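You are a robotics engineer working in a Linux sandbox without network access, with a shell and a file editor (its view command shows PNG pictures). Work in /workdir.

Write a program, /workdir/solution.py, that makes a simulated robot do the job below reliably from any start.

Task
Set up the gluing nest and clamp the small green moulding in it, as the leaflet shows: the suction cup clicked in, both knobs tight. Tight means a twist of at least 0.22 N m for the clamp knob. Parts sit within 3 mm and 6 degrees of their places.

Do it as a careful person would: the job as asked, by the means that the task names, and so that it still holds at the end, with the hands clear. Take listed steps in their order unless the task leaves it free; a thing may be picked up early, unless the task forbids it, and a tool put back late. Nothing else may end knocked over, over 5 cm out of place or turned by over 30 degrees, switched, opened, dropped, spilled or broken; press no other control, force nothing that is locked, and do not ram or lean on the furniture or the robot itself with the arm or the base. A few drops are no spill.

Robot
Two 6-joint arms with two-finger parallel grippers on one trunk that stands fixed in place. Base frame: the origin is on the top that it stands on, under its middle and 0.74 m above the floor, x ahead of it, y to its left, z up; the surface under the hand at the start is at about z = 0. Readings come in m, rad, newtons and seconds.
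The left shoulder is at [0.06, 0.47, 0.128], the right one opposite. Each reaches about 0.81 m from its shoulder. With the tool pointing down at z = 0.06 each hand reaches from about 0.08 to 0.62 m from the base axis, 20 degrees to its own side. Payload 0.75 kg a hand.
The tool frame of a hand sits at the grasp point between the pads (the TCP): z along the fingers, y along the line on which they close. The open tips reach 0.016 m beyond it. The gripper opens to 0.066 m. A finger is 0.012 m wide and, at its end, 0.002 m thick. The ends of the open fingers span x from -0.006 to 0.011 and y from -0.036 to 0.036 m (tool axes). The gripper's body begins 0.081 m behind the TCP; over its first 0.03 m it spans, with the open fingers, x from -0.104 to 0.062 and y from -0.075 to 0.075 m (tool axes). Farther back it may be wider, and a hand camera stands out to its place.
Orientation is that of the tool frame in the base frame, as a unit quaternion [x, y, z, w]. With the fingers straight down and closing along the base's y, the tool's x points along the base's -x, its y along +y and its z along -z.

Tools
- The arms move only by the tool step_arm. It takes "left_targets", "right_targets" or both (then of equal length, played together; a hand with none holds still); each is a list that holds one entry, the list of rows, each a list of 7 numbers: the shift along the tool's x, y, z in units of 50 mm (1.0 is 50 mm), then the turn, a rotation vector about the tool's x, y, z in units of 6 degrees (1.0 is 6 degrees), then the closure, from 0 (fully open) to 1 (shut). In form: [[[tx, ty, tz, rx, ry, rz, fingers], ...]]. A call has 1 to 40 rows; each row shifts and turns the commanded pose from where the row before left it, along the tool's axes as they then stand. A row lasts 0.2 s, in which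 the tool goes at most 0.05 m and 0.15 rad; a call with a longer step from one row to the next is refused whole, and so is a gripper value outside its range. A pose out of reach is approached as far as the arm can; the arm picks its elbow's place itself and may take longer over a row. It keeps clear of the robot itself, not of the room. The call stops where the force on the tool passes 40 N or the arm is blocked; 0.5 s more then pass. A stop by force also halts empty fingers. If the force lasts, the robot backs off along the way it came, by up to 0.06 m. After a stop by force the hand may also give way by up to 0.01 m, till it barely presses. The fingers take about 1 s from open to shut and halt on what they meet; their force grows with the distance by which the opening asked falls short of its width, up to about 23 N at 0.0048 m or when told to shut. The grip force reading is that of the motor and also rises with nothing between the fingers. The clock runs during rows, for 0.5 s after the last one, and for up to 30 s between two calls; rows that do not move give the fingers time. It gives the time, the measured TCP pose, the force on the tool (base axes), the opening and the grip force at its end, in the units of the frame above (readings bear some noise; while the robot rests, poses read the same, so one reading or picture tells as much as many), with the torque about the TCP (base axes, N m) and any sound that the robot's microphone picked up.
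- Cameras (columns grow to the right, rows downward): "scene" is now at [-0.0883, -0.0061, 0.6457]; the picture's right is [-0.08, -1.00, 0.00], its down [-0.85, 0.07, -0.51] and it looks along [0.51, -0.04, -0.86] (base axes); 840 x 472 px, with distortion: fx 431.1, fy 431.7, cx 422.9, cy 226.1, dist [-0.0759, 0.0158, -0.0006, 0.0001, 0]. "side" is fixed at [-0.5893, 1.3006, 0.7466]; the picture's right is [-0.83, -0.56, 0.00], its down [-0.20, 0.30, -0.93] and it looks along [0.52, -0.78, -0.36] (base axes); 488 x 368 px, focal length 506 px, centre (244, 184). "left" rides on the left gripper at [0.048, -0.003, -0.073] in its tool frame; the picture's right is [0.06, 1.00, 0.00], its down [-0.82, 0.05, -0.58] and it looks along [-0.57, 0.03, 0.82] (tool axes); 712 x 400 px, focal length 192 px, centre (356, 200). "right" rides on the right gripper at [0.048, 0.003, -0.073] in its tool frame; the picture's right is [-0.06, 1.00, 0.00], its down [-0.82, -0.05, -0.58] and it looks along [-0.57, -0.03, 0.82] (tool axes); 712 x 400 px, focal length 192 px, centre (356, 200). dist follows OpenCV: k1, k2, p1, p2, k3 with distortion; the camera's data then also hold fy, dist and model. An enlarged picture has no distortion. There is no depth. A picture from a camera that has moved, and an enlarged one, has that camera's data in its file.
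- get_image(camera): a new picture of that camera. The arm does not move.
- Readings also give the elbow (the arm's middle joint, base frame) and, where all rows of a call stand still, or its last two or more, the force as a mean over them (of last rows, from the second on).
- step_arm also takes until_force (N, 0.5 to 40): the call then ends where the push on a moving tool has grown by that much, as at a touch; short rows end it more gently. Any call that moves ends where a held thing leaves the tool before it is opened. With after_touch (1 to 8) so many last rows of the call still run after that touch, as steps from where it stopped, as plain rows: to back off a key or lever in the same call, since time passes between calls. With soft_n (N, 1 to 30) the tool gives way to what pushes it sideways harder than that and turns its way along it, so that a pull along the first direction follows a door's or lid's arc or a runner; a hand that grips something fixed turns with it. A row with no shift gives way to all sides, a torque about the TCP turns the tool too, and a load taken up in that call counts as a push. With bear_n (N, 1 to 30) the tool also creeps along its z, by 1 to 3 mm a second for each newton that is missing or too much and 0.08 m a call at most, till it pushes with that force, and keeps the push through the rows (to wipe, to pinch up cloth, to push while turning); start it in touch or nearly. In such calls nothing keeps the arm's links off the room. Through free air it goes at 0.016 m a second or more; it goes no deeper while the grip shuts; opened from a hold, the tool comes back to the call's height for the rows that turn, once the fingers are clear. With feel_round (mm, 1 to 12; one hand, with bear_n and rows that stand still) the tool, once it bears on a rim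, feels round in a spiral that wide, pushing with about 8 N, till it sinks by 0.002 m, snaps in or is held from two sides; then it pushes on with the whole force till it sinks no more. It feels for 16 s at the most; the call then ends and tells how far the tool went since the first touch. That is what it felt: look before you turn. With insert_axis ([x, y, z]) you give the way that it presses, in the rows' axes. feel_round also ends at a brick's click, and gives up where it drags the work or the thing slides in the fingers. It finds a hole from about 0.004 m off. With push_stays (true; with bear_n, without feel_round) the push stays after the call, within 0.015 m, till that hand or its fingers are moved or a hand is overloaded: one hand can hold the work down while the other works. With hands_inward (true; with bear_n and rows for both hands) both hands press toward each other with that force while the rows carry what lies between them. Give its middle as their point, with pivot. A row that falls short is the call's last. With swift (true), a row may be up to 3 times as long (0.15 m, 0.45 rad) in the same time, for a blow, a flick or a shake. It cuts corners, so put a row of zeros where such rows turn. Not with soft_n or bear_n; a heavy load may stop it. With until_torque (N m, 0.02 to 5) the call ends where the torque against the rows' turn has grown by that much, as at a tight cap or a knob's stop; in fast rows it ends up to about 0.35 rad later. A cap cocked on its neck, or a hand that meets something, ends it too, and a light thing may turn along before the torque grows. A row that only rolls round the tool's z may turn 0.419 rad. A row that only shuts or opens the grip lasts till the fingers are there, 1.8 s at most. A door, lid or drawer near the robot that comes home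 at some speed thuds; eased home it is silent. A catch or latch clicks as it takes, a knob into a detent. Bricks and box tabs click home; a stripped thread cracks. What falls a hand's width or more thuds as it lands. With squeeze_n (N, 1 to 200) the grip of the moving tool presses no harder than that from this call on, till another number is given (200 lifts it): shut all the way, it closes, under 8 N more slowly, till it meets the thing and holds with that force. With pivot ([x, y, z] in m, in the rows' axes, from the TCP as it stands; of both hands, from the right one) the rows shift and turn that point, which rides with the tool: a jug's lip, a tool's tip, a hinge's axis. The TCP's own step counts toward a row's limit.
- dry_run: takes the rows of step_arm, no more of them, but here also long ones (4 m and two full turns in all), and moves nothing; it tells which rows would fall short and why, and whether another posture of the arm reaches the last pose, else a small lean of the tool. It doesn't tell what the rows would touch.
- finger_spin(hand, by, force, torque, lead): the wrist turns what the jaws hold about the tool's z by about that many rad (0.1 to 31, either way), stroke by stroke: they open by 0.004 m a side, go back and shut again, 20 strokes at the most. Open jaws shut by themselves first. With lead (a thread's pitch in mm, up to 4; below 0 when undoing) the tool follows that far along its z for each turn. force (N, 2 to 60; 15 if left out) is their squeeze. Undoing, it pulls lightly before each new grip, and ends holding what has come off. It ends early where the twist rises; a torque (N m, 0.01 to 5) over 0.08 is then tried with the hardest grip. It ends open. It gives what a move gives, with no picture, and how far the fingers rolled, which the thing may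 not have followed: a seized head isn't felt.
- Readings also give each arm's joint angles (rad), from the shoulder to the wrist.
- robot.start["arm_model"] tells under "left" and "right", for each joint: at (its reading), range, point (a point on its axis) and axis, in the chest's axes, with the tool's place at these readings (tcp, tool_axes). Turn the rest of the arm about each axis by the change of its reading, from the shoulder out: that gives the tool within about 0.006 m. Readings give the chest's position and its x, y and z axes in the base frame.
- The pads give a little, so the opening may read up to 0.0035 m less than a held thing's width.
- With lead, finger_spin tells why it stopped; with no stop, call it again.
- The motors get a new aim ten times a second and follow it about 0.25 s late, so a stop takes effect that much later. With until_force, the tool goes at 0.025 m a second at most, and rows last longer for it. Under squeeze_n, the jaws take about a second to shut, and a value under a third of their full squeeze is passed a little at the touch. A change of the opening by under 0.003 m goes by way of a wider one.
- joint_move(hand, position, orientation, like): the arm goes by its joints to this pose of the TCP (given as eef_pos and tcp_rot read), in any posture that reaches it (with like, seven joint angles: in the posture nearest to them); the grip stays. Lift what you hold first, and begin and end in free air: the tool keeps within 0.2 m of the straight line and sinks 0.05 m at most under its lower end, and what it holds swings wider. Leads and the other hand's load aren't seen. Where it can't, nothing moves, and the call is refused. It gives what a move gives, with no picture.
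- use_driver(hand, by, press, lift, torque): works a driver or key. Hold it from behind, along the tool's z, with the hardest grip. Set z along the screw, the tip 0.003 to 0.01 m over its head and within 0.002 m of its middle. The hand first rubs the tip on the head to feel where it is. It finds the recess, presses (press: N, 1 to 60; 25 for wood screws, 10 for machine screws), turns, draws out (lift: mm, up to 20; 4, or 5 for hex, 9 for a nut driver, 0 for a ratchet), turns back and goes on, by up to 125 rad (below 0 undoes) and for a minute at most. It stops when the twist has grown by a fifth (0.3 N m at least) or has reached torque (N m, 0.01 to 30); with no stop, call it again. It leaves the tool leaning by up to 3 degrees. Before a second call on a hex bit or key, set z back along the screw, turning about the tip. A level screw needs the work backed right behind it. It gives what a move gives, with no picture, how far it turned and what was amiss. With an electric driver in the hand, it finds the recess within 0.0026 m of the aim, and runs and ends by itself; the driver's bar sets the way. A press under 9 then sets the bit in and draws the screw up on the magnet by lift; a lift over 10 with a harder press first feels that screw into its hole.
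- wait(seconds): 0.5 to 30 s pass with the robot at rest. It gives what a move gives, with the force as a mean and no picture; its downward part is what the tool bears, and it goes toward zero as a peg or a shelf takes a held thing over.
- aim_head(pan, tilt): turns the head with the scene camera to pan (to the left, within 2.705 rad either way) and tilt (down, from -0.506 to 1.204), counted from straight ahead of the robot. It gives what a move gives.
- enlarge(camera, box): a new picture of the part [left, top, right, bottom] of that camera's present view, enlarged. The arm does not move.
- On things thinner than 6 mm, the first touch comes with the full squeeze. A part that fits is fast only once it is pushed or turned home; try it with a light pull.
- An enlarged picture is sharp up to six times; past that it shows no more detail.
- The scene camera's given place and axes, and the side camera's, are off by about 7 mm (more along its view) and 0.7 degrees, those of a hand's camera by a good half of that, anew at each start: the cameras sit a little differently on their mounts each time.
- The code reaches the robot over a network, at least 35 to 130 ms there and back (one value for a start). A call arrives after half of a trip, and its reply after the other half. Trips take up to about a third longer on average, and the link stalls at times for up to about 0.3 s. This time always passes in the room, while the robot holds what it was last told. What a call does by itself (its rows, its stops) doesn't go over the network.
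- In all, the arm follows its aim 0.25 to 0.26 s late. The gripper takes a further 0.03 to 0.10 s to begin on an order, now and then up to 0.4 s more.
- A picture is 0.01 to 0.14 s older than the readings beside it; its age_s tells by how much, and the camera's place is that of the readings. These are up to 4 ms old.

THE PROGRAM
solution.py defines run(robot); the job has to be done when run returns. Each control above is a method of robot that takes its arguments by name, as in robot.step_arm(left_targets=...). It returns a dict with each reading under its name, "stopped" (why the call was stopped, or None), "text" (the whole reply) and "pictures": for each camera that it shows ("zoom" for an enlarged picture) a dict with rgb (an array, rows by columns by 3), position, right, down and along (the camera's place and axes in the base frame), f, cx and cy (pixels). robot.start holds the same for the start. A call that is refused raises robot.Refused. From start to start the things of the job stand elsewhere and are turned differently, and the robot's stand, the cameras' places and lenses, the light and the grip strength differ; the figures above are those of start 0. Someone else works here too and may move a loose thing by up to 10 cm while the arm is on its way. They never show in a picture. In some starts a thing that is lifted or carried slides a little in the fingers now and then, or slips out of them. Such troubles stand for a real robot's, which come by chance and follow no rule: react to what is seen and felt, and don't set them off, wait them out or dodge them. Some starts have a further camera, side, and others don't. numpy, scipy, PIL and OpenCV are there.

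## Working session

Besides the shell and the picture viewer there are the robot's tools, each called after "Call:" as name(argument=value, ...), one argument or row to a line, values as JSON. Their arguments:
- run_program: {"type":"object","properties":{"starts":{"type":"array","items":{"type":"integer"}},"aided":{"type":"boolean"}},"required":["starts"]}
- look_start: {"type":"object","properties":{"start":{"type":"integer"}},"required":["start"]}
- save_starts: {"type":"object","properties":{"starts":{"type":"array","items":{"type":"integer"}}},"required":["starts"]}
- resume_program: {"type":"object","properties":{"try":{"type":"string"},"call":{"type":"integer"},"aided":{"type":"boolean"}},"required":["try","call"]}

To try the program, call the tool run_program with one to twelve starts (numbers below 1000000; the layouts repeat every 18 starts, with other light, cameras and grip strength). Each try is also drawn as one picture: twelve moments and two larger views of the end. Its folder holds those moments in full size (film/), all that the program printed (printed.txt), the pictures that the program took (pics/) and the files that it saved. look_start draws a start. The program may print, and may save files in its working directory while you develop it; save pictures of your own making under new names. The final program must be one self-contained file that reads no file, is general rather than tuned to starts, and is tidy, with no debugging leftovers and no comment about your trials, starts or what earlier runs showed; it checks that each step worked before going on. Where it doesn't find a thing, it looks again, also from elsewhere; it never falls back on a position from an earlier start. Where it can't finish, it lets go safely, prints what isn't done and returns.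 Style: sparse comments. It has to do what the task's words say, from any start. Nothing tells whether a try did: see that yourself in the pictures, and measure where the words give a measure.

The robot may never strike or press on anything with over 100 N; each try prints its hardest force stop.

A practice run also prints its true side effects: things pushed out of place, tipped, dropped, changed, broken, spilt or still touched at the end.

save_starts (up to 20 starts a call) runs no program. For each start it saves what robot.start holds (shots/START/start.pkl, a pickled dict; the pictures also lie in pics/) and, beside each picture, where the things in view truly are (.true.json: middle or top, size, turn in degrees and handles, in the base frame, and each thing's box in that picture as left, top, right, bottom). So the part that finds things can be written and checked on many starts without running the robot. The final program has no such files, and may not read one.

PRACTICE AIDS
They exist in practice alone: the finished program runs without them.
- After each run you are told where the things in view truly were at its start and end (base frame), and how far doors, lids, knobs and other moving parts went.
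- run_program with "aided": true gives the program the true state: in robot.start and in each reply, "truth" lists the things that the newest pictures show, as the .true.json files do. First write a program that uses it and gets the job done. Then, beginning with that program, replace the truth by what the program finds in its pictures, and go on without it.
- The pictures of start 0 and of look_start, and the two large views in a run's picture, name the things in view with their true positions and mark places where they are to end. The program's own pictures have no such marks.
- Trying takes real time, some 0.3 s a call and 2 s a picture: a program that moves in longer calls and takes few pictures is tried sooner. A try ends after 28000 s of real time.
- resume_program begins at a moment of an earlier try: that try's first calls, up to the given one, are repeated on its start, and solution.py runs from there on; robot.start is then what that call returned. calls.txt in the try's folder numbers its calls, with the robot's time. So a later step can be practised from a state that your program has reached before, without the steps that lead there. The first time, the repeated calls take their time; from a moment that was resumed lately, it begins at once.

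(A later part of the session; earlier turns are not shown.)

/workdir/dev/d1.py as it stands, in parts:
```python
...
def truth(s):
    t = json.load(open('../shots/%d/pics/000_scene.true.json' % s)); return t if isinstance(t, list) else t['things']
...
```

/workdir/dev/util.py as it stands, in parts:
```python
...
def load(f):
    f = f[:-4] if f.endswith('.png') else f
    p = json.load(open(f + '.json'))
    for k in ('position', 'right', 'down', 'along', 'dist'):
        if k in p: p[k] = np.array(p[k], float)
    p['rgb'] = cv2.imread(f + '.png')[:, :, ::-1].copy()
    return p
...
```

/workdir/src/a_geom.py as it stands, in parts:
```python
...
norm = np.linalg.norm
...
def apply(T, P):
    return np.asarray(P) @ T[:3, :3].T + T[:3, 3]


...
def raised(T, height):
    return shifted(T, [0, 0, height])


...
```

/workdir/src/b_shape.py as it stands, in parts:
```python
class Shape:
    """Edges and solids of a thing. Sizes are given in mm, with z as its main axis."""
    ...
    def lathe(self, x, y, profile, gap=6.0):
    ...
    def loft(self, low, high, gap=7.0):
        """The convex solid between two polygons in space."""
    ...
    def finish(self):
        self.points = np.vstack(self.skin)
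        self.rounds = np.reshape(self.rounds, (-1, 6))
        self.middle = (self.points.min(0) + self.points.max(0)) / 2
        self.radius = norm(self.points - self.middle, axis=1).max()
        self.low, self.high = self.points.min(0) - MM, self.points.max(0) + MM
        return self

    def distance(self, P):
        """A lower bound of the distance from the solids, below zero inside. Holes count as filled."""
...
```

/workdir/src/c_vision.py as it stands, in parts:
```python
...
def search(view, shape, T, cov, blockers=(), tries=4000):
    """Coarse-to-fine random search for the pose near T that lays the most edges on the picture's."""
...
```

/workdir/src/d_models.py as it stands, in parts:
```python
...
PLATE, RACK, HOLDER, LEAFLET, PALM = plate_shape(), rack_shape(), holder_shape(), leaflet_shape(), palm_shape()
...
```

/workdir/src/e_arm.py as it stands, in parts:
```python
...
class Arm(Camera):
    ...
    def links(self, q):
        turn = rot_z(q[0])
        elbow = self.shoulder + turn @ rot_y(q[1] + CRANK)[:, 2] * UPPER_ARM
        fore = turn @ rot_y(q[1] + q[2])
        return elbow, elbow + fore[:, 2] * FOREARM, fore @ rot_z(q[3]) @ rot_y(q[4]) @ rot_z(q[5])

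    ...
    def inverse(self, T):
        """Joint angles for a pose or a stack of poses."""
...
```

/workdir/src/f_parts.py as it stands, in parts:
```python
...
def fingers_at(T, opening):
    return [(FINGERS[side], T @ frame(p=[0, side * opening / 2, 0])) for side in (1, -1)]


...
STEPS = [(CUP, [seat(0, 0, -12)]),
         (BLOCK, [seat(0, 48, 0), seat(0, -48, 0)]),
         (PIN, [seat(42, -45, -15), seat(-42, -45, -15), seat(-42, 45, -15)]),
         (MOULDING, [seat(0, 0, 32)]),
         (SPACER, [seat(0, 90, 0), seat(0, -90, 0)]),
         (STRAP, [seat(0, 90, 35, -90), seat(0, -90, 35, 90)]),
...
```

```bash
cd /workdir && cat dev/x4.py dev/h3.py dev/util.py | head -150; python3 - <<'E'
import pickle
d=pickle.load(open('runs/014_start4/dry.pkl','rb'))
print(len(d)); 
import collections
print(d[0])
E
```

```text
def run(robot):
    arm = Arm(robot, 'right'); arm.jump(frame(DOWN, [0.25, -0.35, 0.25])); here = arm.forward(arm.command); out = []
    rng = np.random.default_rng(1)
    while len(out) < 700:
        post = len(out) >= 520
        az, r = (rng.uniform(-1.6, 1.0), rng.uniform(0.06, 0.16)) if post else (rng.uniform(-0.9, 1.9), rng.uniform(0.115, 0.2))
        p = np.r_[(np.zeros(2) if post else arm.shoulder[:2]) + r * np.array([np.cos(az), np.sin(az)]), 0.02]
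        R = rot_z(rng.uniform(0, 6.3)) @ DOWN @ rot_y(rng.choice([0, 0, 10, 20, 30, -10, -20, -30]) * DEG)
        T = frame(R, p)
        if not np.isfinite(pose_costs(arm, T, 0.1)) or abs(arm.inverse(T)[5]) > 2.4: continue
        A = raised(T, 0.2)
        rows = [[*(untwist(inv(a) @ b) / ROW_UNITS), 0.4] for a, b in ((here, A), (A, raised(T, 0.1)), (raised(T, 0.1), T))]
        try: r = robot.dry_run(right_targets=[[[float(v) for v in row] for row in rows]])
        except robot.Refused as e: r = dict(text='REFUSED ' + str(e))
        out.append((T, r['text']))
    pickle.dump(out, open('dry.pkl', 'wb'))
from f4 import *
import re
D = pickle.load(open('../runs/014_start4/dry.pkl', 'rb')); arm = arms_of(4)[1]; rows = []
for k, (T, t) in enumerate(D):
    ok = 'every row' in t
    if not ok and not re.search(r'short: row (2, )?3 \(row \d: the arm would meet', t): continue
    short = 0 if ok else float(re.search(r'short by ([0-9.]+)', t).group(1)) + (0.1 if 'row 2' in t else 0)
    rows.append((k >= 520, ok, short, T))
def info(T, post):
    shape, P = TRUNK[0] if post else TRUNK[2]; q = arm.inverse(T)
    return gap(PALM, T, shape, P, 0.08) * 1e3, min(gap(f, F, shape, P, 0.08) for f, F in fingers_at(T, 0.04)) * 1e3, norm(T[:2, 3] - P[:2, 3]) * 1e3, q[2], q[4], q[5]
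if __name__ == '__main__':
  for post in (False, True):
    A = np.array([(ok, short * 1e3, *info(raised(T, short), post)) for p, ok, short, T in rows if p == post])
    print('post', post, len(A), 'ok', A[:, 0].sum())
    for lo, hi in zip(range(60, 200, 10), range(70, 210, 10)):
        m = (A[:, 4] >= lo) & (A[:, 4] < hi); bad = m & (A[:, 0] == 0); good = m & (A[:, 0] == 1)
        if m.any(): print(lo, 'ok', good.sum(), 'bad', bad.sum(), 'bad palm', np.percentile(A[bad, 2], [10, 50, 90]).round() if bad.any() else '', 'fing', np.percentile(A[bad, 3], [10, 50, 90]).round() if bad.any() else '', 'short', np.percentile(A[bad, 1], [10, 50, 90]).round() if bad.any() else '', 'ok palm/fing min', A[good, 2:4].min(0).round() if good.any() else '')
import numpy as np, cv2, json, glob, pickle, os
from scipy.spatial.transform import Rotation as Rot
np.set_printoptions(precision=4, suppress=True, linewidth=170)
def load(f):
    f = f[:-4] if f.endswith('.png') else f
    p = json.load(open(f + '.json'))
    for k in ('position', 'right', 'down', 'along', 'dist'):
        if k in p: p[k] = np.array(p[k], float)
    p['rgb'] = cv2.imread(f + '.png')[:, :, ::-1].copy()
    return p
def back(p, u, v, z):
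    d = p['along'] + p['right'] * (u - p['cx']) / p['f'] + p['down'] * (v - p['cy']) / p['f']
    return p['position'] + d * (z - p['position'][2]) / d[2]
def sheet(ims, cols, name, w=None, scale=1.0):
    H = max(i.shape[0] for i in ims); W = max(i.shape[1] for i in ims)
    rows = (len(ims) + cols - 1) // cols
    m = np.zeros((rows * H, cols * W, 3), np.uint8)
    for k, i in enumerate(ims):
        if i.ndim == 2: i = np.dstack([i] * 3)
        m[k // cols * H:k // cols * H + i.shape[0], k % cols * W:k % cols * W + i.shape[1]] = i
    if w: scale = w / m.shape[1]
    if scale != 1: m = cv2.resize(m, None, fx=scale, fy=scale, interpolation=cv2.INTER_AREA)
    cv2.imwrite(name, m[:, :, ::-1])
def runlog(run):
    L = pickle.load(open(run + '/log.pkl', 'rb'))
    fs = sorted((f for f in glob.glob(run + '/pics/*.png') if not os.path.basename(f).startswith('000_')), key=lambda f: int(os.path.basename(f).split('_')[0]))
    pe = [e for e in L if e['name'] in ('get_image', 'enlarge')]
    if len(fs) != len(pe): print('count mismatch', len(fs), len(pe))
    for e, f in zip(pe, fs): e['file'] = f
    return L
700
(array([[-0.5780627 , -0.78840114,  0.21039762,  0.22862079],
       [-0.74085473,  0.61516148,  0.26964907, -0.37049863],
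       [-0.34202014,  0.        , -0.93969262,  0.02      ],
       [ 0.        ,  0.        ,  0.        ,  1.        ]]), "right hand would fall short: row 3 (row 3: the arm would meet the robot's body; short by 0.005 m and 0.0 rad; no clear posture reaches the last pose from here; it does with the tool turned by [-0.244, -0.017, -0.07] rad about the base axes)")
```

```bash
cd /workdir/dev && cat f4.py; cat > h4.py <<'E'
from h3 import *
import collections
print(collections.Counter(re.sub(r'[-0-9.]+','#',t)[:150] for T,t in D).most_common(12))
for post in (False,):
    R=[(ok,short,T) for p,ok,short,T in rows if p==post]
    for ok,short,T in sorted(R,key=lambda r:norm(r[2][:2,3]-arm.shoulder[:2]))[:150]:
        B=raised(T,short); q=arm.inverse(B); e,w,_=arm.links(q); out=T[:3,3]-arm.shoulder; out[2]=0; r=norm(out); out/=r
        if ok or short<0.03: print(ok,'short %3.0f r %3.0f wr %3.0f wz %3.0f'%(short*1e3,r*1e3,norm((w-arm.shoulder)[:2])*1e3,w[2]*1e3),'x.out %.2f y.out %.2f z.out %.2f'%tuple(out@T[:3,:3]), 'az %.1f'%np.arctan2(out[1],out[0]), q.round(2))
E
OMP_NUM_THREADS=1 python3 h4.py
```

```text
from f1 import *
import os
KINDS = {k.name: k for k, _ in STEPS}
class R: pass
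def arms_of(s):
    r = R(); r.start = pickle.load(open('../shots/%d/start.pkl' % s, 'rb')); return [Arm(r, 'left'), Arm(r, 'right')]
def room_of(s):
    px, py = plate_xy(s); P = frame(p=[px, py, PLATE_TOP]); tr = truth(s)
    leaf = next(t for t in tr if t['name'] == 'leaflet'); F = raised(P, -PLATE_TOP)
    room = Room(P, F @ seat(140, 270, 0), F @ seat(140, -220, 0), frame(rot_z((leaf['yaw'] + 90) * DEG), [leaf['centre'][0] - 0.094, leaf['centre'][1], 0]), apply(F, [(-0.4, -0.58, 0), (0.403, -0.58, 0), (0.403, 0.58, 0), (-0.4, 0.58, 0)]))
    seen = []
    if os.path.exists('room%d.pkl' % (s % 18 + 18)):
        st, _, _, seen = pickle.load(open('room%d.pkl' % (s % 18 + 18), 'rb')); seen = [(n, P @ inv(st[0]) @ T) for n, T in seen]
    for t in tr:
        kind = next((k for k, _ in STEPS if k.name in t['name']), None)
        if kind is None: continue
        c = np.array(t['centre']); m = [T for n, T in seen if n == kind.name and norm(apply(T, kind.shape.middle) - c) < 0.012]
        if m: T = m[0]
        else:
            T = frame(rot_z((t['yaw'] + (90 if kind is BLOCK else 0)) * DEG)) @ kind.rests[1 if t['tilt'] > 45 else 0]
            T = shifted(T, np.r_[(c - apply(T, kind.shape.middle))[:2], t['foot_top_z'][0] if t['tilt'] < 10 else 0])
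        room.parts.append(Part(kind, T))
    return room
def park(arm): return frame(DOWN, [0.25, 0.5 * arm.side, 0.25])
def go(room, arm, T, load=None):
    try: path = room.route(arm, T, load)
    except Trouble as e: print('    NO ROUTE', arm.name, arm.pose[:3, 3], arm.q, '->', T[:3, 3], arm.joints_for(T), load and load[0].kind.name); path = []
    arm.q = arm.joints_for(T); return len(path)
if __name__ == '__main__':
  for s in [int(a) for a in sys.argv[1:]]:
    t0 = time.time(); room, arms = room_of(s), arms_of(s); out = []; rows = 0; busy = None
    for a in arms: a.q = a.joints_for(park(a))
    for kind, seats in STEPS:
        for st in seats:
            goal = room.plate @ st; rise = kind.entry - st[2, 3] + GIVE_RISE
            for k in range(4):
                plan = room.next_move(arms, [p for p in room.parts if p.kind is kind and p.seat is None], goal, rise)
                if plan is None: out.append('\n   NONE %s' % kind.name); break
                arm, part = plan.arm, plan.part; direct = plan.goal is goal; T = plan.start @ plan.grasp.pose
                if busy not in (None, arm): rows += go(room, busy, park(busy))
                busy = arm; arm.closure = 1 - plan.opening / FULL_OPENING; arm.width = plan.opening; rows += go(room, arm, raised(T, TAKE_RISE))
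                _, G, rel = room.best_pose(arm, part, plan.grasp, kind.variants(plan.goal), rise if direct else GIVE_RISE)
                arm.closure = 1; arm.width = plan.grasp.width; G = G @ plan.grasp.pose
                rows += go(room, arm, raised(G, rise if direct else GIVE_RISE), (part, inv(plan.grasp.pose)))
                part.pose = plan.goal; arm.q = arm.joints_for(raised(G, max(rise, 0.05))); arm.width = rel
                if plan.cost > 2.5 or not direct: out.append('%s%s %s %.1f t%.0f/%.0f o%.0f' % (kind.name.split()[-1], '' if direct else '>via(%.0f,%.0f,%.1f)' % (*plan.goal[:2, 3] * 1e3, plan.goal[2, 2]), arm.name[0], plan.cost, np.degrees(np.arccos(-T[2, 2].clip(-1, 1))), np.degrees(np.arccos(-G[2, 2].clip(-1, 1))), (plan.opening - plan.grasp.width) * 1e3))
                if direct: part.seat = st; break
    print(s, 'secs %.0f rows %d' % (time.time() - t0, rows), '; '.join(out), flush=True)
[("right hand would fall short: row # (row #: the arm would meet the robot's body; short by # m and # rad; no clear posture reaches the last pose from he", 367), ('every row is in reach', 237), ('right hand would fall short: row #, #, # (row #: joint # at its end (# is at the shoulder); short by # m and # rad; no clear posture reaches the last ', 42), ('right hand would fall short: row #, #, # (row #: joint # at its end (# is at the shoulder); short by # m and # rad; another posture of the arm reaches', 16), ("right hand would fall short: row #, # (row #: the arm would meet the robot's body; short by # m and # rad; no clear posture reaches the last pose from", 15), ("right hand would fall short: row #, #, # (row #: the arm would meet the robot's body; short by # m and # rad; no clear posture reaches the last pose f", 8), ("right hand would fall short: row # (row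 #: the arm would meet the robot's body; short by # m and # rad; another posture of the arm reaches the last po", 7), ('right hand would fall short: row # (row #: the arm is stretched; short by # m and # rad; another posture of the arm reaches the last pose)', 6), ('right hand would fall short: row #, # (row #: the arm is stretched; short by # m and # rad; no clear posture reaches the last pose from here)', 1), ('right hand would fall short: row # (row #: joint # at its end (# is at the shoulder); short by # m and # rad; another posture of the arm reaches the l', 1)]
False short  26 r 131 wr 131 wz 246 x.out -1.00 y.out 0.07 z.out 0.00 az 0.6 [ 0.64 -0.6   2.75  0.    1.    0.07]
True short   0 r 132 wr 230 wz 193 x.out -0.85 y.out -0.21 z.out -0.49 az 1.8 [ 1.87 -0.04  2.53 -0.07  1.18 -0.08]
True short   0 r 135 wr 170 wz 217 x.out -0.98 y.out -0.04 z.out -0.17 az 0.2 [ 0.19 -0.33  2.69 -0.01  0.95 -0.03]
True short   0 r 139 wr 238 wz 193 x.out -0.86 y.out -0.06 z.out -0.50 az 1.4 [ 1.41 -0.02  2.5  -0.02  1.19 -0.02]
False short  15 r 140 wr 171 wz 232 x.out -0.85 y.out 0.50 z.out -0.15 az -0.8 [-0.95 -0.38  2.67  0.08  1.02  0.37]
True short   0 r 140 wr 239 wz 193 x.out -0.86 y.out -0.08 z.out -0.50 az 1.4 [ 1.45 -0.02  2.49 -0.03  1.19 -0.03]
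True short   0 r 140 wr 175 wz 217 x.out -0.98 y.out 0.11 z.out -0.17 az -0.0 [-0.07 -0.31  2.68  0.02  0.94  0.07]
False short  14 r 141 wr 141 wz 234 x.out -1.00 y.out -0.03 z.out 0.00 az 0.2 [ 0.19 -0.51  2.75 -0.    0.91 -0.03]
True short   0 r 144 wr 235 wz 193 x.out -0.75 y.out 0.51 z.out -0.43 az 0.4 [ 0.15 -0.03  2.51  0.17  1.17  0.21]
```

```bash
cd /workdir/dev && cat > h4.py <<'E'
from h3 import *
R=[(ok,short,T) for p,ok,short,T in rows if not p]
out_=[]
for ok,short,T in R:
    B=raised(T,short); q=arm.inverse(B); e,w,_=arm.links(q); out=T[:3,3]-arm.shoulder; out[2]=0; r=norm(out); out/=r
    out_.append((ok,short*1e3,r*1e3,norm((w-arm.shoulder)[:2])*1e3,w[2]*1e3,*(out@T[:3,:3]),np.arctan2(out[1],out[0]),*q))
A=np.array(out_)
# vertical ones by x.out
v=A[np.abs(A[:,7])<0.02]
v=v[np.argsort(v[:,5])]
for a in v[::2]: print(a[[0,1,2]].round(), a[[5,6,8]].round(2), a[9:].round(2))
E
OMP_NUM_THREADS=1 python3 h4.py
```

```text
[  1.   0. 166.] [-1.   -0.01  1.31] [ 1.31 -0.35  2.7   0.    0.79 -0.01]
[  0.  14. 141.] [-1.   -0.03  0.19] [ 0.19 -0.51  2.75 -0.    0.91 -0.03]
[  1.   0. 195.] [-1.   -0.05  1.43] [ 1.43 -0.25  2.61  0.    0.78 -0.05]
[  0.  84. 117.] [-1.   -0.06  1.35] [ 1.35 -0.8   2.63 -0.    1.31 -0.06]
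[  1.   0. 147.] [-0.99  0.12 -0.72] [-0.72 -0.43  2.76 -0.    0.82  0.12]
[  1.   0. 188.] [-0.98  0.18 -0.39] [-0.39 -0.27  2.63  0.    0.78  0.18]
[  0.  61. 124.] [-0.97 -0.23  0.79] [ 0.79 -0.73  2.68  0.    1.19 -0.23]
[  1.   0. 154.] [-0.96  0.27  0.5 ] [ 0.5  -0.4   2.74  0.    0.81  0.27]
[  1.   0. 160.] [-0.95  0.31  1.25] [ 1.25 -0.38  2.72  0.    0.8   0.31]
[  1.   0. 162.] [-0.93 -0.36  0.66] [ 0.66 -0.37  2.71  0.    0.8  -0.37]
[  0.  82. 121.] [-0.93 -0.37  0.33] [ 0.33 -0.78  2.62 -0.    1.29 -0.38]
[  0.  85. 130.] [-0.92 -0.39 -0.47] [-0.47 -0.74  2.6   0.    1.28 -0.4 ]
[  1.   0. 191.] [-0.91  0.41 -0.16] [-0.16 -0.26  2.62  0.    0.78  0.43]
[  1.   0. 182.] [-0.9   0.43  1.71] [ 1.71 -0.29  2.65  0.    0.78  0.45]
[  0.  69. 143.] [-0.9  -0.44 -0.87] [-0.87 -0.65  2.61  0.    1.18 -0.46]
[  1.   0. 176.] [-0.88  0.47  0.91] [ 0.91 -0.31  2.67  0.    0.79  0.49]
[  0.  81. 139.] [-0.85 -0.53  0.12] [ 0.12 -0.69  2.59 -0.    1.24 -0.56]
[  0.  63. 136.] [-0.83 -0.55  1.27] [ 1.27 -0.67  2.64  0.    1.17 -0.58]
[  0.  84. 121.] [-0.81 -0.59 -0.83] [-0.83 -0.78  2.62  0.    1.3  -0.63]
[  0.  38. 157.] [-0.78 -0.63  0.62] [ 0.62 -0.52  2.65  0.    1.01 -0.68]
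[  0.  82. 130.] [-0.75  0.66  1.43] [ 1.43 -0.73  2.6   0.    1.27  0.73]
[  0.  84. 134.] [-0.73  0.68  0.78] [ 0.78 -0.72  2.59  0.    1.27  0.75]
[  1.   0. 188.] [-0.7   0.72  1.67] [ 1.67 -0.27  2.63  0.    0.78  0.8 ]
[  0.  84. 131.] [-0.67  0.74  1.35] [ 1.35 -0.73  2.6  -0.    1.27  0.83]
[  0.  36. 167.] [-0.61  0.79 -0.1 ] [-0.1  -0.47  2.63  0.    0.98  0.91]
[  0.  81. 134.] [-0.59 -0.81  0.53] [ 0.53 -0.71  2.6   0.    1.25 -0.95]
[  0.  54. 154.] [-0.56  0.83  0.26] [ 0.26 -0.57  2.62 -0.    1.09  0.97]
[  0.  82. 152.] [-0.52  0.85  0.92] [ 0.92 -0.63  2.56 -0.    1.22  1.02]
[  0.  43. 168.] [-0.46 -0.89  1.71] [ 1.71 -0.48  2.61  0.    1.01 -1.09]
[  1.   0. 181.] [-0.46  0.89  1.2 ] [ 1.2  -0.29  2.65  0.    0.78  1.09]
[  0.  88. 141.] [-0.45  0.89  1.85] [ 1.85 -0.69  2.56  0.    1.27  1.11]
[  0.  68. 148.] [-0.43 -0.9  -0.07] [-0.07 -0.63  2.6  -0.    1.17 -1.13]
[  0.  18. 180.] [-0.41 -0.91  0.66] [ 0.66 -0.36  2.63 -0.    0.88 -1.15]
[  1.   0. 190.] [-0.37 -0.93  0.12] [ 0.12 -0.26  2.63  0.    0.78 -1.19]
[  0.  81. 119.] [-0.35 -0.94  0.33] [ 0.33 -0.78  2.63  0.    1.29 -1.21]
[  0.  26. 173.] [-0.31  0.95  0.24] [ 0.24 -0.41  2.63  0.    0.92  1.25]
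[  0.  84. 131.] [-0.25 -0.97  1.36] [ 1.36 -0.73  2.6  -0.    1.27 -1.32]
[  0.  75. 156.] [-0.24 -0.97 -0.82] [-0.82 -0.61  2.57  0.    1.18 -1.33]
[  0.  83. 131.] [-0.22  0.97  0.45] [ 0.45 -0.73  2.6   0.    1.27  1.35]
[  1.   0. 186.] [-0.16  0.99  0.6 ] [ 0.6  -0.28  2.64  0.    0.78  1.41]
[  0.  77. 150.] [-0.14 -0.99 -0.14] [-0.14 -0.64  2.57  0.    1.2  -1.43]
[  0.  83. 118.] [-0.1   0.99 -0.61] [-0.32 -0.78  2.63 -0.18  1.32  1.81]
[  0.  24. 175.] [-0.08 -1.   -0.12] [-0.32 -0.39  2.63  0.22  0.93 -1.82]
[  0.  54. 155.] [-0.07  1.    1.24] [ 1.02 -0.53  2.61  0.19  1.12  1.2 ]
[  0.  67. 145.] [-0.06 -1.    1.37] [ 1.37 -0.64  2.61  0.    1.17 -1.52]
[  0.  63. 155.] [-0.05  1.    0.28] [ 0.06 -0.55  2.59  0.18  1.16  1.22]
[  1.   0. 181.] [-0.04  1.    0.69] [ 0.5  -0.27  2.64  0.23  0.82  1.18]
[  0.  65. 151.] [-0.03  1.    1.26] [ 1.26 -0.61  2.6   0.    1.15  1.54]
[  1.   0. 180.] [-0.02 -1.   -0.21] [-0.4  -0.28  2.65  0.24  0.81 -1.91]
[  1.   0. 193.] [-0.   -1.   -0.57] [-0.39 -0.23  2.61 -0.24  0.81 -1.22]
[  0.  83. 144.] [-0.   -1.    1.54] [ 1.3  -0.65  2.57  0.18  1.26 -1.86]
[  1.   0. 195.] [0.   1.   1.39] [ 1.73 -0.16  2.59 -0.43  0.88  2.21]
[  1.   0. 181.] [ 0.01  1.   -0.26] [-0.45 -0.28  2.65  0.24  0.81  1.22]
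[  0.  86. 117.] [ 0.01 -1.    1.23] [ 1.52 -0.77  2.62 -0.17  1.35 -1.25]
[  0.  71. 155.] [ 0.03 -1.    0.86] [ 0.45 -0.51  2.57  0.33  1.25 -2.14]
[  0.  82. 130.] [0.03 1.   0.49] [ 0.   -0.64  2.6   0.32  1.35  1.01]
[  1.   0. 191.] [0.03 1.   1.55] [ 1.73 -0.23  2.61 -0.24  0.81  1.95]
[  0.  78. 132.] [ 0.05 -1.    0.29] [ 0.29 -0.72  2.61  0.    1.25 -1.62]
[  0.  19. 167.] [0.05 1.   1.49] [ 1.28 -0.4   2.67  0.22  0.92  1.28]
[  1.   0. 173.] [ 0.06 -1.    1.19] [ 1.19 -0.33  2.68  0.    0.79 -1.63]
[  0.  75. 156.] [ 0.06  1.   -0.62] [-0.84 -0.59  2.57  0.19  1.2   1.34]
[  0.  89. 138.] [0.1  0.99 1.61] [ 1.61 -0.71  2.57 -0.    1.28  1.67]
[  0.  85. 149.] [ 0.12 -0.99 -0.69] [-0.69 -0.65  2.56  0.    1.24 -1.69]
[  0.  49. 163.] [0.13 0.99 0.9 ] [ 0.9  -0.52  2.61  0.    1.05  1.7 ]
[  0.  88. 139.] [0.17 0.99 1.63] [ 1.63 -0.7   2.57 -0.    1.27  1.74]
[  0.  80. 130.] [ 0.24 -0.97  0.37] [ 0.37 -0.73  2.61 -0.    1.26 -1.81]
[  0.  83. 145.] [ 0.38 -0.92 -0.61] [-0.61 -0.66  2.57  0.    1.24 -1.97]
[  0.  82. 148.] [0.39 0.92 0.67] [ 0.67 -0.65  2.57  0.    1.23  1.97]
[  0.  37. 173.] [0.4  0.92 0.65] [ 0.65 -0.45  2.61  0.    0.98  1.98]
[  0.  83. 135.] [ 0.42  0.91 -0.77] [-0.77 -0.71  2.59  0.    1.26  2.  ]
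[  1.   0. 194.] [0.43 0.9  1.41] [ 1.41 -0.25  2.61 -0.    0.78  2.02]
[  0.  78. 142.] [0.49 0.87 0.15] [ 0.15 -0.67  2.59  0.    1.22  2.08]
[  1.   0. 199.] [0.53 0.85 0.27] [ 0.27 -0.23  2.6   0.    0.78  2.13]
[  0.  33. 165.] [ 0.56 -0.83 -0.86] [-0.86 -0.47  2.64  0.    0.97 -2.16]
[  0.  19. 166.] [0.6  0.8  1.05] [ 1.05 -0.42  2.67  0.    0.9   2.21]
[  0.  88. 126.] [0.62 0.79 1.42] [ 1.42 -0.76  2.6   0.    1.31  2.23]
[  0.  64. 151.] [0.63 0.78 0.15] [ 0.15 -0.61  2.61  0.    1.14  2.25]
[  1.   0. 179.] [ 0.64 -0.77 -0.01] [-0.01 -0.3   2.66  0.    0.78 -2.27]
[  0.  56. 157.] [ 0.66  0.75 -0.79] [-0.79 -0.56  2.61  0.    1.09  2.29]
[  0.  22. 166.] [ 0.68  0.73 -0.33] [-0.33 -0.43  2.66  0.    0.91  2.32]
[  0.  10. 177.] [0.69 0.73 0.17] [ 0.17 -0.35  2.65 -0.    0.84  2.33]
[  1.   0. 179.] [0.71 0.71 1.15] [ 1.15 -0.3   2.66  0.    0.78  2.36]
[  0.  82. 132.] [ 0.72 -0.69 -0.59] [-0.59 -0.72  2.6   0.    1.26 -2.38]
```

```bash
cd /workdir/dev && cat > h4.py <<'E'
from h3 import *
from scipy.optimize import least_squares
for post in (False, True):
  R=[(ok,short,T) for p,ok,short,T in rows if p==post]
  ok=np.array([r[0] for r in R]); B=np.array([raised(T,s) for o,s,T in R]); c=np.zeros(2) if post else arm.shoulder[:2]
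  def dist(P,x):  # capsule
    r=norm(P[...,:2]-c-[x[2],0],axis=-1); dz=np.maximum(P[...,2]-x[1],0); return np.hypot(r,dz)-x[0]
  hand=np.vstack([PALM.points]+[apply(T,f.points) for f,T in fingers_at(np.eye(4),0.04)])
  W=np.array([apply(T,hand) for T in B])
  def res(x):
    d=dist(W,x).min(1); return np.where(ok,np.minimum(d,0),d)*1e3
  f=least_squares(res,[0.1,0.1,0],loss='soft_l1',f_scale=3); r=res(f.x)
  print(post,f.x*1e3,'bad res',np.percentile(r[~ok],[0,5,25,50,75,95,100]).round(1),'ok',np.percentile(r[ok],[0,5,25]).round(1))
  # spheres
  def sph(x):
    S=np.array([[x[3],x[4],x[5]],[x[3],-x[4],x[5]],[x[7],0,x[8]],[x[10],0,x[11]],[0,0,x[13]]]); rad=np.array([x[6],x[6],x[9],x[12],x[14]])
    P=np.einsum('nij,kj->nki',B[:,:3,:3],S)+B[:,None,:3,3]
    return dist(P,x)-rad
  def res2(x):
    d=sph(x).min(1); return np.r_[np.where(ok,np.minimum(d,0),d)*1e3,(x-x0)*20]
  x0=np.array([f.x[0],f.x[1],0, 0,0.055,-0.095,0.025, 0.05,-0.08,0.015, -0.08,-0.115,0.03, -0.02,0.02])
  g=least_squares(res2,x0,loss='soft_l1',f_scale=3); r=res2(g.x)[:len(ok)]
  print((g.x*1e3).round(),'bad res',np.percentile(r[~ok],[0,5,25,50,75,95,100]).round(1),'ok',np.percentile(r[ok],[0,5,25]).round(1), np.bincount(sph(g.x).argmin(1)[~ok]))
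E
OMP_NUM_THREADS=1 python3 h4.py
```

```text
False [144.3248 -10.2411   5.32  ] bad res [-28.  -14.9  -4.5   2.2   7.   12.3  17.3] ok [-27.  -15.6  -3.8]
[ 143.   25.    3.    2.   36.  -30.    3.  -11. -176.   76.  -56. -129.   18.   13.   -8.] bad res [-15.6  -9.2  -3.9   0.8   4.4   9.9  19.3] ok [-9.5 -3.6  0. ] [119 142  28   6  30]
True [ 27.8411 186.0359 -22.0198] bad res [-18.3 -16.2  -5.4  -0.3  10.4  32.4  61.4] ok [-15.1   0.    0. ]
[  29.  255.  -18.   -3.   76. -175.   -5.   47. -166.   18.  -78. -152.   20.    4.   58.] bad res [-16.  -10.   -3.5  -0.2   5.1  15.7  26.9] ok [0. 0. 0.] [10  1  8 11 34]
```

```bash
cd /workdir/dev && cat > h4.py <<'E'
from h3 import *
from scipy.optimize import least_squares
for post in (False, True):
  R=[(ok,short,T) for p,ok,short,T in rows if p==post]
  ok=np.array([r[0] for r in R]); B=np.array([raised(T,s) for o,s,T in R]); c=np.zeros(2) if post else arm.shoulder[:2]
  def cyl(P,R,Z,m):
    a=norm(P[...,:2]-c,axis=-1)-R; b=P[...,2]-Z; return np.hypot(np.maximum(a,0),np.maximum(b,0))+np.minimum(np.maximum(a,b),0)-m
  def dist(P,x):
    return np.minimum(cyl(P,x[0],x[1],x[2]),cyl(P,x[3],x[4],x[2]))
  hand=np.vstack([PALM.points]+[apply(T,f.points) for f,T in fingers_at(np.eye(4),0.04)])
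  W=np.array([apply(T,hand) for T in B])
  def res(x):
    d=dist(W,x).min(1); return np.where(ok,np.minimum(d,0),d)*1e3
  for x0 in ([0.108,0.073,0.015,0.05,0.13],) if not post else ([0.05,0.04,0.015,0.04,0.09],[0.07,0.08,0.015,0.03,0.2]):
    f=least_squares(res,x0,loss='soft_l1',f_scale=3); r=res(f.x)
    print(post,f.x*1e3,'bad res',np.percentile(r[~ok],[0,5,25,50,75,95,100]).round(1),'ok',np.percentile(r[ok],[0,5,25]).round(1))
  d=dist(W,f.x); k=d.argmin(1)
  for i in np.argsort(-np.abs(r))[:14]: print(ok[i], r[i].round(1), (hand[k[i]]*1e3).round(), ((W[i,k[i]]-[*c,0])*1e3).round(), arm.inverse(B[i]).round(2))
E
OMP_NUM_THREADS=1 python3 h4.py
```

```text
False [215.668  181.5524 -94.5032 153.985  214.7488] bad res [-13.2  -6.3  -1.7   0.4   2.5   5.1   8. ] ok [-15.9  -6.2   0. ]
True -15.9 [-38.  75. -81.] [ 19. 100.  71.] [ 1.61 -0.21  2.71 -0.75  0.82 -0.95]
False -13.2 [ 63.  13. -72.] [73. 79. 74.] [ 0.68 -0.59  2.86  0.71  0.68 -1.48]
True -12.9 [ 63. -13. -79.] [108. -13.  73.] [-0.03 -0.46  2.83 -0.16  0.43  0.33]
False -10.9 [ 15.  40. -23.] [ 45. 100.  76.] [ 0.56 -0.86  2.85  0.3   0.92 -0.92]
False -9.9 [ 32. -75. -81.] [94. 21. 77.] [ 0.9  -0.4   2.85 -0.87  0.63  1.83]
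False -9.9 [ 29.  27. -55.] [64. 91. 73.] [ 0.72 -0.61  2.85  0.01  0.72 -0.02]
False -9.8 [ 9. 26.  7.] [60. 94. 74.] [ 0.79 -0.73  2.68  0.    1.19 -0.23]
False -9.4 [ 12. -32.  -6.] [ 32. 107.  77.] [ 1.5  -0.66  2.68  0.    1.12  0.45]
False -9.3 [ 18. -48. -40.] [  43. -103.   78.] [-0.95 -0.38  2.67  0.08  1.02  0.37]
False -8.8 [ 63.  13. -79.] [105.  39.  78.] [ 0.35 -0.46  2.81  0.37  0.52 -0.86]
False -8.4 [-30. -50. -55.] [ 23. 110.  71.] [ 0.99 -0.34  2.73  0.67  0.93  1.01]
True -8.1 [-30.  50. -55.] [ 63. -94.  75.] [-0.87 -0.34  2.69  0.    0.79 -2.33]
False 8.0 [ 9. 24. 12.] [101. -80.  91.] [-0.41 -0.4   2.46 -0.23  1.36 -0.62]
False -7.7 [ 29.  27. -55.] [ 46. 104.  78.] [ 0.88 -0.74  2.9   0.08  0.64 -0.2 ]
True [ 1201.2696  1186.2852 -1136.8906  1156.6621  1295.5014] bad res [-16.5 -12.9  -3.7  -0.5  12.   50.   75.1] ok [-3.3 -1.   0. ]
True [ 62.043   90.2149 -13.1896  17.8163 352.0646] bad res [-9.3 -4.7 -1.7  0.1  2.2 14.  21.4] ok [-2.9 -0.   0. ]
False 21.4 [ -77.  -23. -142.] [-15. -21. 327.] [ 1.62  0.12  1.57 -0.    1.46 -1.03]
False 16.8 [-107.  -12. -120.] [  1. -21. 185.] [ 1.69  0.12  1.93 -0.03  1.27 -0.16]
False 15.0 [ -2. -20.  16.] [40. 11. 92.] [1.39 0.43 1.47 0.56 1.16 1.62]
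False 14.2 [ -2. -20.  16.] [42. 21. 91.] [1.46 0.49 1.31 0.35 1.26 1.75]
False 12.9 [-107.   12. -120.] [ 14. -10. 132.] [ 1.51  0.4   1.65 -0.34  1.26 -1.03]
False 11.8 [ 29.  27. -55.] [36. 49. 80.] [ 1.54  0.66  1.27 -0.    1.21  1.  ]
False -9.3 [-26.  49. -48.] [ 14. -34.  68.] [ 1.59  0.56  1.46 -0.12  1.45 -0.33]
False -8.8 [10. 28.  3.] [40.  2. 67.] [1.45 0.56 1.34 0.27 1.47 0.83]
False -6.2 [ 27.  51. -64.] [ 35. -22.  71.] [ 1.74  0.37  1.86 -0.6   1.06  2.03]
False -4.9 [12. 32. -6.] [31. 31. 71.] [1.56 0.55 1.32 0.   1.27 0.56]
False 3.9 [-16.  51. -72.] [  6.   6. 200.] [ 1.59  0.56  1.09  0.    1.49 -0.92]
False -3.6 [12. 27. -6.] [ 40. -20.  73.] [ 1.67  0.33  1.67 -0.19  1.17  1.81]
False 3.6 [ 32. -75. -81.] [  7.  -5. 184.] [1.44 0.49 1.4  0.53 1.05 1.85]
False -3.6 [  -7.   48. -227.] [  1.  -0. 272.] [ 1.6   0.46  1.55 -0.16  0.81  0.45]
```

```bash
cd /workdir/dev && cat > h5.py <<'E'
from h3 import *
import collections
c=collections.Counter()
for T,t in D:
    m=re.search(r'row (\d): (joint \d at its end|the arm is stretched)',t)
    if m:
        c[m.group(0)]+=1
        if c[m.group(0)]<9: print(m.group(0), arm.inverse(raised(T,0.2)).round(2), arm.inverse(T).round(2), 'another' in t)
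print(c)
st=pickle.load(open('../shots/4/start.pkl','rb'))
for j in st['arm_model']['right']['joints'] if 'joints' in st['arm_model']['right'] else st['arm_model']['right']: print(j)
for s in range(18):
    tr=truth(s); o=[]
    for t in tr:
        if any(k.name in t['name'] for k,_ in STEPS):
            c=np.array(t['centre'][:2]); d=min(norm(c-[0.06,0.47]),norm(c-[0.06,-0.47])); 
            if d<0.19: o.append('%s sh %.0f'%(t['name'],d*1e3))
            if norm(c)<0.15: o.append('%s post %.0f'%(t['name'],norm(c)*1e3))
    print(s,o)
E
OMP_NUM_THREADS=1 python3 h5.py
```

```text
row 1: joint 6 at its end [ 1.17 -0.74  2.25  0.3   1.82 -2.12] [ 1.17 -0.4   2.79  0.35  0.98 -2.39] False
row 1: joint 6 at its end [ 2.17 -0.5   2.16 -0.44  1.77 -1.01] [ 2.17 -0.11  2.6  -0.51  1.02 -0.63] False
row 1: joint 6 at its end [ 2.41 -0.89  2.36 -0.48  1.47 -1.96] [ 2.41 -0.51  2.93 -0.82  0.68 -1.31] False
row 1: joint 6 at its end [ 1.77 -0.78  2.23 -0.    1.69 -1.45] [ 1.77 -0.52  2.81  0.    0.85 -1.45] False
row 1: joint 6 at its end [ 0.79 -0.76  2.23 -0.12  1.55 -2.35] [ 0.79 -0.47  2.79 -0.19  0.7  -2.21] False
row 1: joint 6 at its end [ 1.75 -0.63  2.16  0.    1.62 -1.93] [ 1.75 -0.34  2.69 -0.    0.79 -1.93] False
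row 1: joint 6 at its end [ 2.09 -0.82  2.26 -0.17  1.67 -1.79] [ 2.09 -0.56  2.85 -0.23  0.83 -1.62] False
row 1: joint 6 at its end [ 1.81 -0.93  2.33 -0.28  1.54 -2.22] [ 1.81 -0.68  2.94 -0.44  0.72 -1.89] False
row 1: the arm is stretched [1.31 0.93 0.2  0.59 2.08 1.59] [1.31 0.85 1.02 0.51 1.44 1.2 ] True
row 1: the arm is stretched [1.52 0.89 0.2  0.   2.06 0.46] [1.52 0.82 0.99 0.   1.33 0.46] True
row 1: the arm is stretched [ 1.5   0.88  0.2  -0.07  1.9   0.34] [ 1.5   0.77  1.09 -0.07  1.12  0.39] True
row 1: the arm is stretched [1.55 0.89 0.2  0.   2.05 1.33] [ 1.55  0.85  0.92 -0.    1.37  1.33] True
row 1: joint 5 at its end [ 1.7   0.91  0.2  -0.34  2.24 -1.04] [ 1.7   0.86  0.94 -0.26  1.57 -0.83] False
row 1: joint 5 at its end [ 1.61  0.9   0.2  -0.16  2.15 -0.96] [ 1.61  0.9   0.83 -0.13  1.52 -0.86] False
row 1: the arm is stretched [ 1.66  0.9   0.2  -0.39  2.14  1.74] [ 1.66  0.8   1.07 -0.33  1.41  2.01] False
row 1: the arm is stretched [1.43 0.88 0.2  0.   2.07 1.66] [1.43 0.76 1.1  0.   1.28 1.66] True
row 1: joint 5 at its end [ 1.59  0.93  0.2  -0.59  2.13 -1.51] [ 1.59  0.85  1.03 -0.49  1.48 -1.12] True
row 1: the arm is stretched [1.41 0.88 0.2  0.   2.06 0.48] [ 1.41  0.78  1.07 -0.    1.3   0.48] True
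Counter({'row 1: joint 6 at its end': 56, 'row 1: the arm is stretched': 7, 'row 1: joint 5 at its end': 3})
at
range
point
axis
slides
tcp
tool_axes
0 ['brass spacer post 121', 'brass spacer sh 189']
1 []
2 ['nest pin post 124', 'small green moulding sh 187', 'rest block post 147', 'clamp knob sh 182', 'clamp knob sh 184']
3 ['rest block sh 156', 'brass spacer sh 158', 'clamp knob sh 190']
4 ['brass spacer sh 134']
5 ['brass spacer sh 146']
6 ['rest block sh 159']
7 ['clamp knob sh 158']
8 ['clamp strap sh 163']
9 []
10 ['rest block sh 187', 'clamp knob sh 155']
11 ['rest block sh 159', 'clamp knob post 98']
12 ['clamp strap sh 147']
13 []
14 ['clamp knob sh 189']
15 ['rest block post 97', 'brass spacer post 120']
16 ['rest block post 95', 'brass spacer sh 188']
17 ['clamp strap sh 154']
```

```bash
cd /workdir/dev && cat > h4.py <<'E'
from h3 import *
def ko(R=124,Z=90,R2=64,Z2=130,P=54,PZ=84,P2=38):
    s=Shape()
    for y in (470,-470): s.lathe(60,y,[(R,0),(R,Z),(R2,Z),(R2,Z2)],200)
    return s.lathe(0,0,[(P,0),(P,PZ),(P2,PZ),(P2,600)],200).finish()
hand=np.vstack([PALM.points]+[apply(T,f.points) for f,T in fingers_at(np.eye(4),0.04)])
for K in (ko(),ko(121,87,60,125,50,80,30)):
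  for post in (False, True):
    R=[(ok,short,T) for p,ok,short,T in rows if p==post]
    ok=np.array([r[0] for r in R])
    d=np.array([K.distance(apply(raised(T,s),hand)).min() for o,s,T in R])*1e3
    d0=np.array([min(K.distance(apply(raised(T,h),hand)).min() for h in (0,0.025,0.05)) for o,s,T in R])*1e3
    print(post,'boundary',np.percentile(d[~ok],[0,5,25,50,75,95,100]).round(1),'ok',np.percentile(d[ok],[0,5,25]).round(1), 'bad at end pose but clear', np.sort(d0[~ok])[-8:].round(1), 'ok but rejected', (d0[ok]<0).sum(), ok.sum())
E
OMP_NUM_THREADS=1 python3 h4.py; grep -n "would meet" ../runs/013_start4/say.txt | head -3; python3 - <<'E'
import pickle
L=pickle.load(open('/workdir/runs/013_start4/log.pkl','rb'))
for e in L:
    if e['tag']=='call' and 'would meet' in e['r'].get('text',''):
        print({k:v for k,v in e['r'].items() if k not in('truth',)}); break
E
```

```text
False boundary [-16.1  -9.5  -4.8  -2.5  -0.3   2.3   5.1] ok [-18.9  -9.1  -0.3] bad at end pose but clear [-2.2 -1.5 -1.  -0.8 -0.3  0.   2.1  2.8] ok but rejected 44 167
True boundary [-37.  -36.5 -34.5 -30.8 -19.2  -5.8  -2.5] ok [-34.3 -19.9  -3.1] bad at end pose but clear [-16.1 -16.1 -14.5 -13.1 -11.9 -11.4 -10.4  -7.4] ok but rejected 22 70
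False boundary [-13.1  -6.2  -1.8   0.5   2.7   5.3   8.1] ok [-15.9  -6.1   2.7] bad at end pose but clear [0.8 1.5 2.  2.2 2.7 3.  5.1 5.8] ok but rejected 29 167
True boundary [-29.  -28.5 -26.5 -22.8 -11.2   0.1   3.3] ok [-26.3 -11.9   3.8] bad at end pose but clear [-9.1 -8.6 -8.5 -8.1 -7.4 -6.4 -5.  -3.4] ok but rejected 12 70
128: 387.1 c246 p83    TEXT step_arm right hand out of reach, approached as far as the arm can: row 4 (row 4: the arm would meet the robot's body; short by 0.004 m and 0.0 rad)
129: 388.1 c247 p83    TEXT step_arm right hand out of reach, approached as far as the arm can: row 2 (row 2: the arm would meet the robot's body; short by 0.004 m and 0.0 rad)
130: 389.3 c248 p83    TEXT step_arm right hand out of reach, approached as far as the arm can: row 3 (row 3: the arm would meet the robot's body; short by 0.004 m and 0.0 rad)
{'stopped': None, 'text': "clock: 387.1\nleft_eef_pos: [0.2656, 0.4858, 0.2531]\nleft_tcp_rot: [0.024, 0.999, 0.019, -0.006]\nleft_contact_force: [1.0, 0.6, 1.2]\nleft_ft_torque: [0.01, 0.0, 0.02]\nleft_width: 0.0337\nleft_gripper_force: 0.0\nleft_joint angles: [-0.038, -0.494, 0.0, 1.957, -0.04, 1.689, -0.093]\nleft_elbow: [-0.03, 0.467, 0.42]\nright_eef_pos: [0.1261, -0.343, 0.0715]\nright_tcp_rot: [-0.239, 0.971, 0.016, 0.006]\nright_contact_force: [0.3, -0.3, 1.7]\nright_ft_torque: [-0.08, 0.02, -0.03]\nright_width: 0.0359\nright_gripper_force: 0.0\nright_joint angles: [1.072, -0.642, 0.0, 2.672, 0.016, 1.08, 0.581]\nright_elbow: [-0.0032, -0.586, 0.4041]\nright hand out of reach, approached as far as the arm can: row 4 (row 4: the arm would meet the robot's body; short by 0.004 m and 0.0 rad)\nright joints allow a turn about the tool's z of: [0.0, -1.571]\nchest position: [-0.0, -0.0, 0.128]\nchest axes: [[1.0, 0.0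, 0.0], [0.0, 1.0, 0.0], [0.0, 0.0, 1.0]]\nhead pan, tilt: [0.0, 1.051]", 'clock': 387.1, 'left_eef_pos': [0.2656, 0.4858, 0.2531], 'left_tcp_rot': [0.024, 0.999, 0.019, -0.006], 'left_contact_force': [1.0, 0.6, 1.2], 'left_ft_torque': [0.01, 0.0, 0.02], 'left_width': 0.0337, 'left_gripper_force': 0.0, 'left_joint angles': [-0.038, -0.494, 0.0, 1.957, -0.04, 1.689, -0.093], 'left_elbow': [-0.03, 0.467, 0.42], 'right_eef_pos': [0.1261, -0.343, 0.0715], 'right_tcp_rot': [-0.239, 0.971, 0.016, 0.006], 'right_contact_force': [0.3, -0.3, 1.7], 'right_ft_torque': [-0.08, 0.02, -0.03], 'right_width': 0.0359, 'right_gripper_force': 0.0, 'right_joint angles': [1.072, -0.642, 0.0, 2.672, 0.016, 1.08, 0.581], 'right_elbow': [-0.0032, -0.586, 0.4041], 'right hand out of reach, approached as far as the arm can': "row 4 (row 4: the arm would meet the robot's body; short by 0.004 m and 0.0 rad)", "right joints allow a turn about the tool's z of": [0.0, -1.571], 'chest position': [-0.0, -0.0, 0.128], 'chest axes': [[1.0, 0.0, 0.0], [0.0, 1.0, 0.0], [0.0, 0.0, 1.0]], 'head pan, tilt': [0.0, 1.051]}
```

```bash
cd /workdir/dev && cat > h4.py <<'E'
from h3 import *
def ko(R=123,Z=89,R2=64,Z2=130,P=54,PZ=84,H=35):
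    s=Shape()
    for y in (470,-470): s.lathe(60,y,[(R,0),(R,Z),(R2,Z),(R2,Z2)],200)
    s.loft(*([(x - back, y, z) for x, y in ((-H, -H), (H, -H), (H, H), (-H, H))] for back, z in ((0, 80), (160, 530))), 400)
    return s.lathe(0,0,[(P,0),(P,PZ)],200).finish()
hand=np.vstack([PALM.points]+[apply(T,f.points) for f,T in fingers_at(np.eye(4),0.04)])
for K in (ko(),ko(H=42),ko(H=30,P=52,PZ=88)):
  for post in (True,):
    R=[(ok,short,T) for p,ok,short,T in rows if p==post]
    ok=np.array([r[0] for r in R])
    d=np.array([K.distance(apply(raised(T,s),hand)).min() for o,s,T in R])*1e3
    d0=np.array([min(K.distance(apply(raised(T,h),hand)).min() for h in (0,0.025,0.05)) for o,s,T in R])*1e3
    print(post,'boundary',np.percentile(d[~ok],[0,5,25,50,75,95,100]).round(1),'ok',np.percentile(d[ok],[0,5,25]).round(1), 'bad at end pose but clear', np.sort(d0[~ok])[-8:].round(1), 'ok but rejected', (d0[ok]<0).sum(), ok.sum())
E
OMP_NUM_THREADS=1 python3 h4.py
```

```text
True boundary [-27.7 -22.2 -15.7 -10.4  -6.8  -2.6   2.4] ok [-27.   -7.7   0.1] bad at end pose but clear [-13.6 -13.6 -13.1 -12.7 -11.4 -10.8 -10.4  -7.4] ok but rejected 17 70
True boundary [-34.7 -28.9 -22.3 -15.3 -12.1  -4.4  -3.2] ok [-34.  -13.6  -6. ] bad at end pose but clear [-17.8 -17.4 -17.2 -14.9 -14.5 -13.4 -11.4  -7.4] ok but rejected 22 70
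True boundary [-22.7 -17.3 -11.3  -6.6  -2.6   1.    4. ] ok [-22.   -7.1   3.7] bad at end pose but clear [-11.1 -10.9 -10.4  -9.7  -8.6  -8.4  -8.   -6.1] ok but rejected 14 70
```

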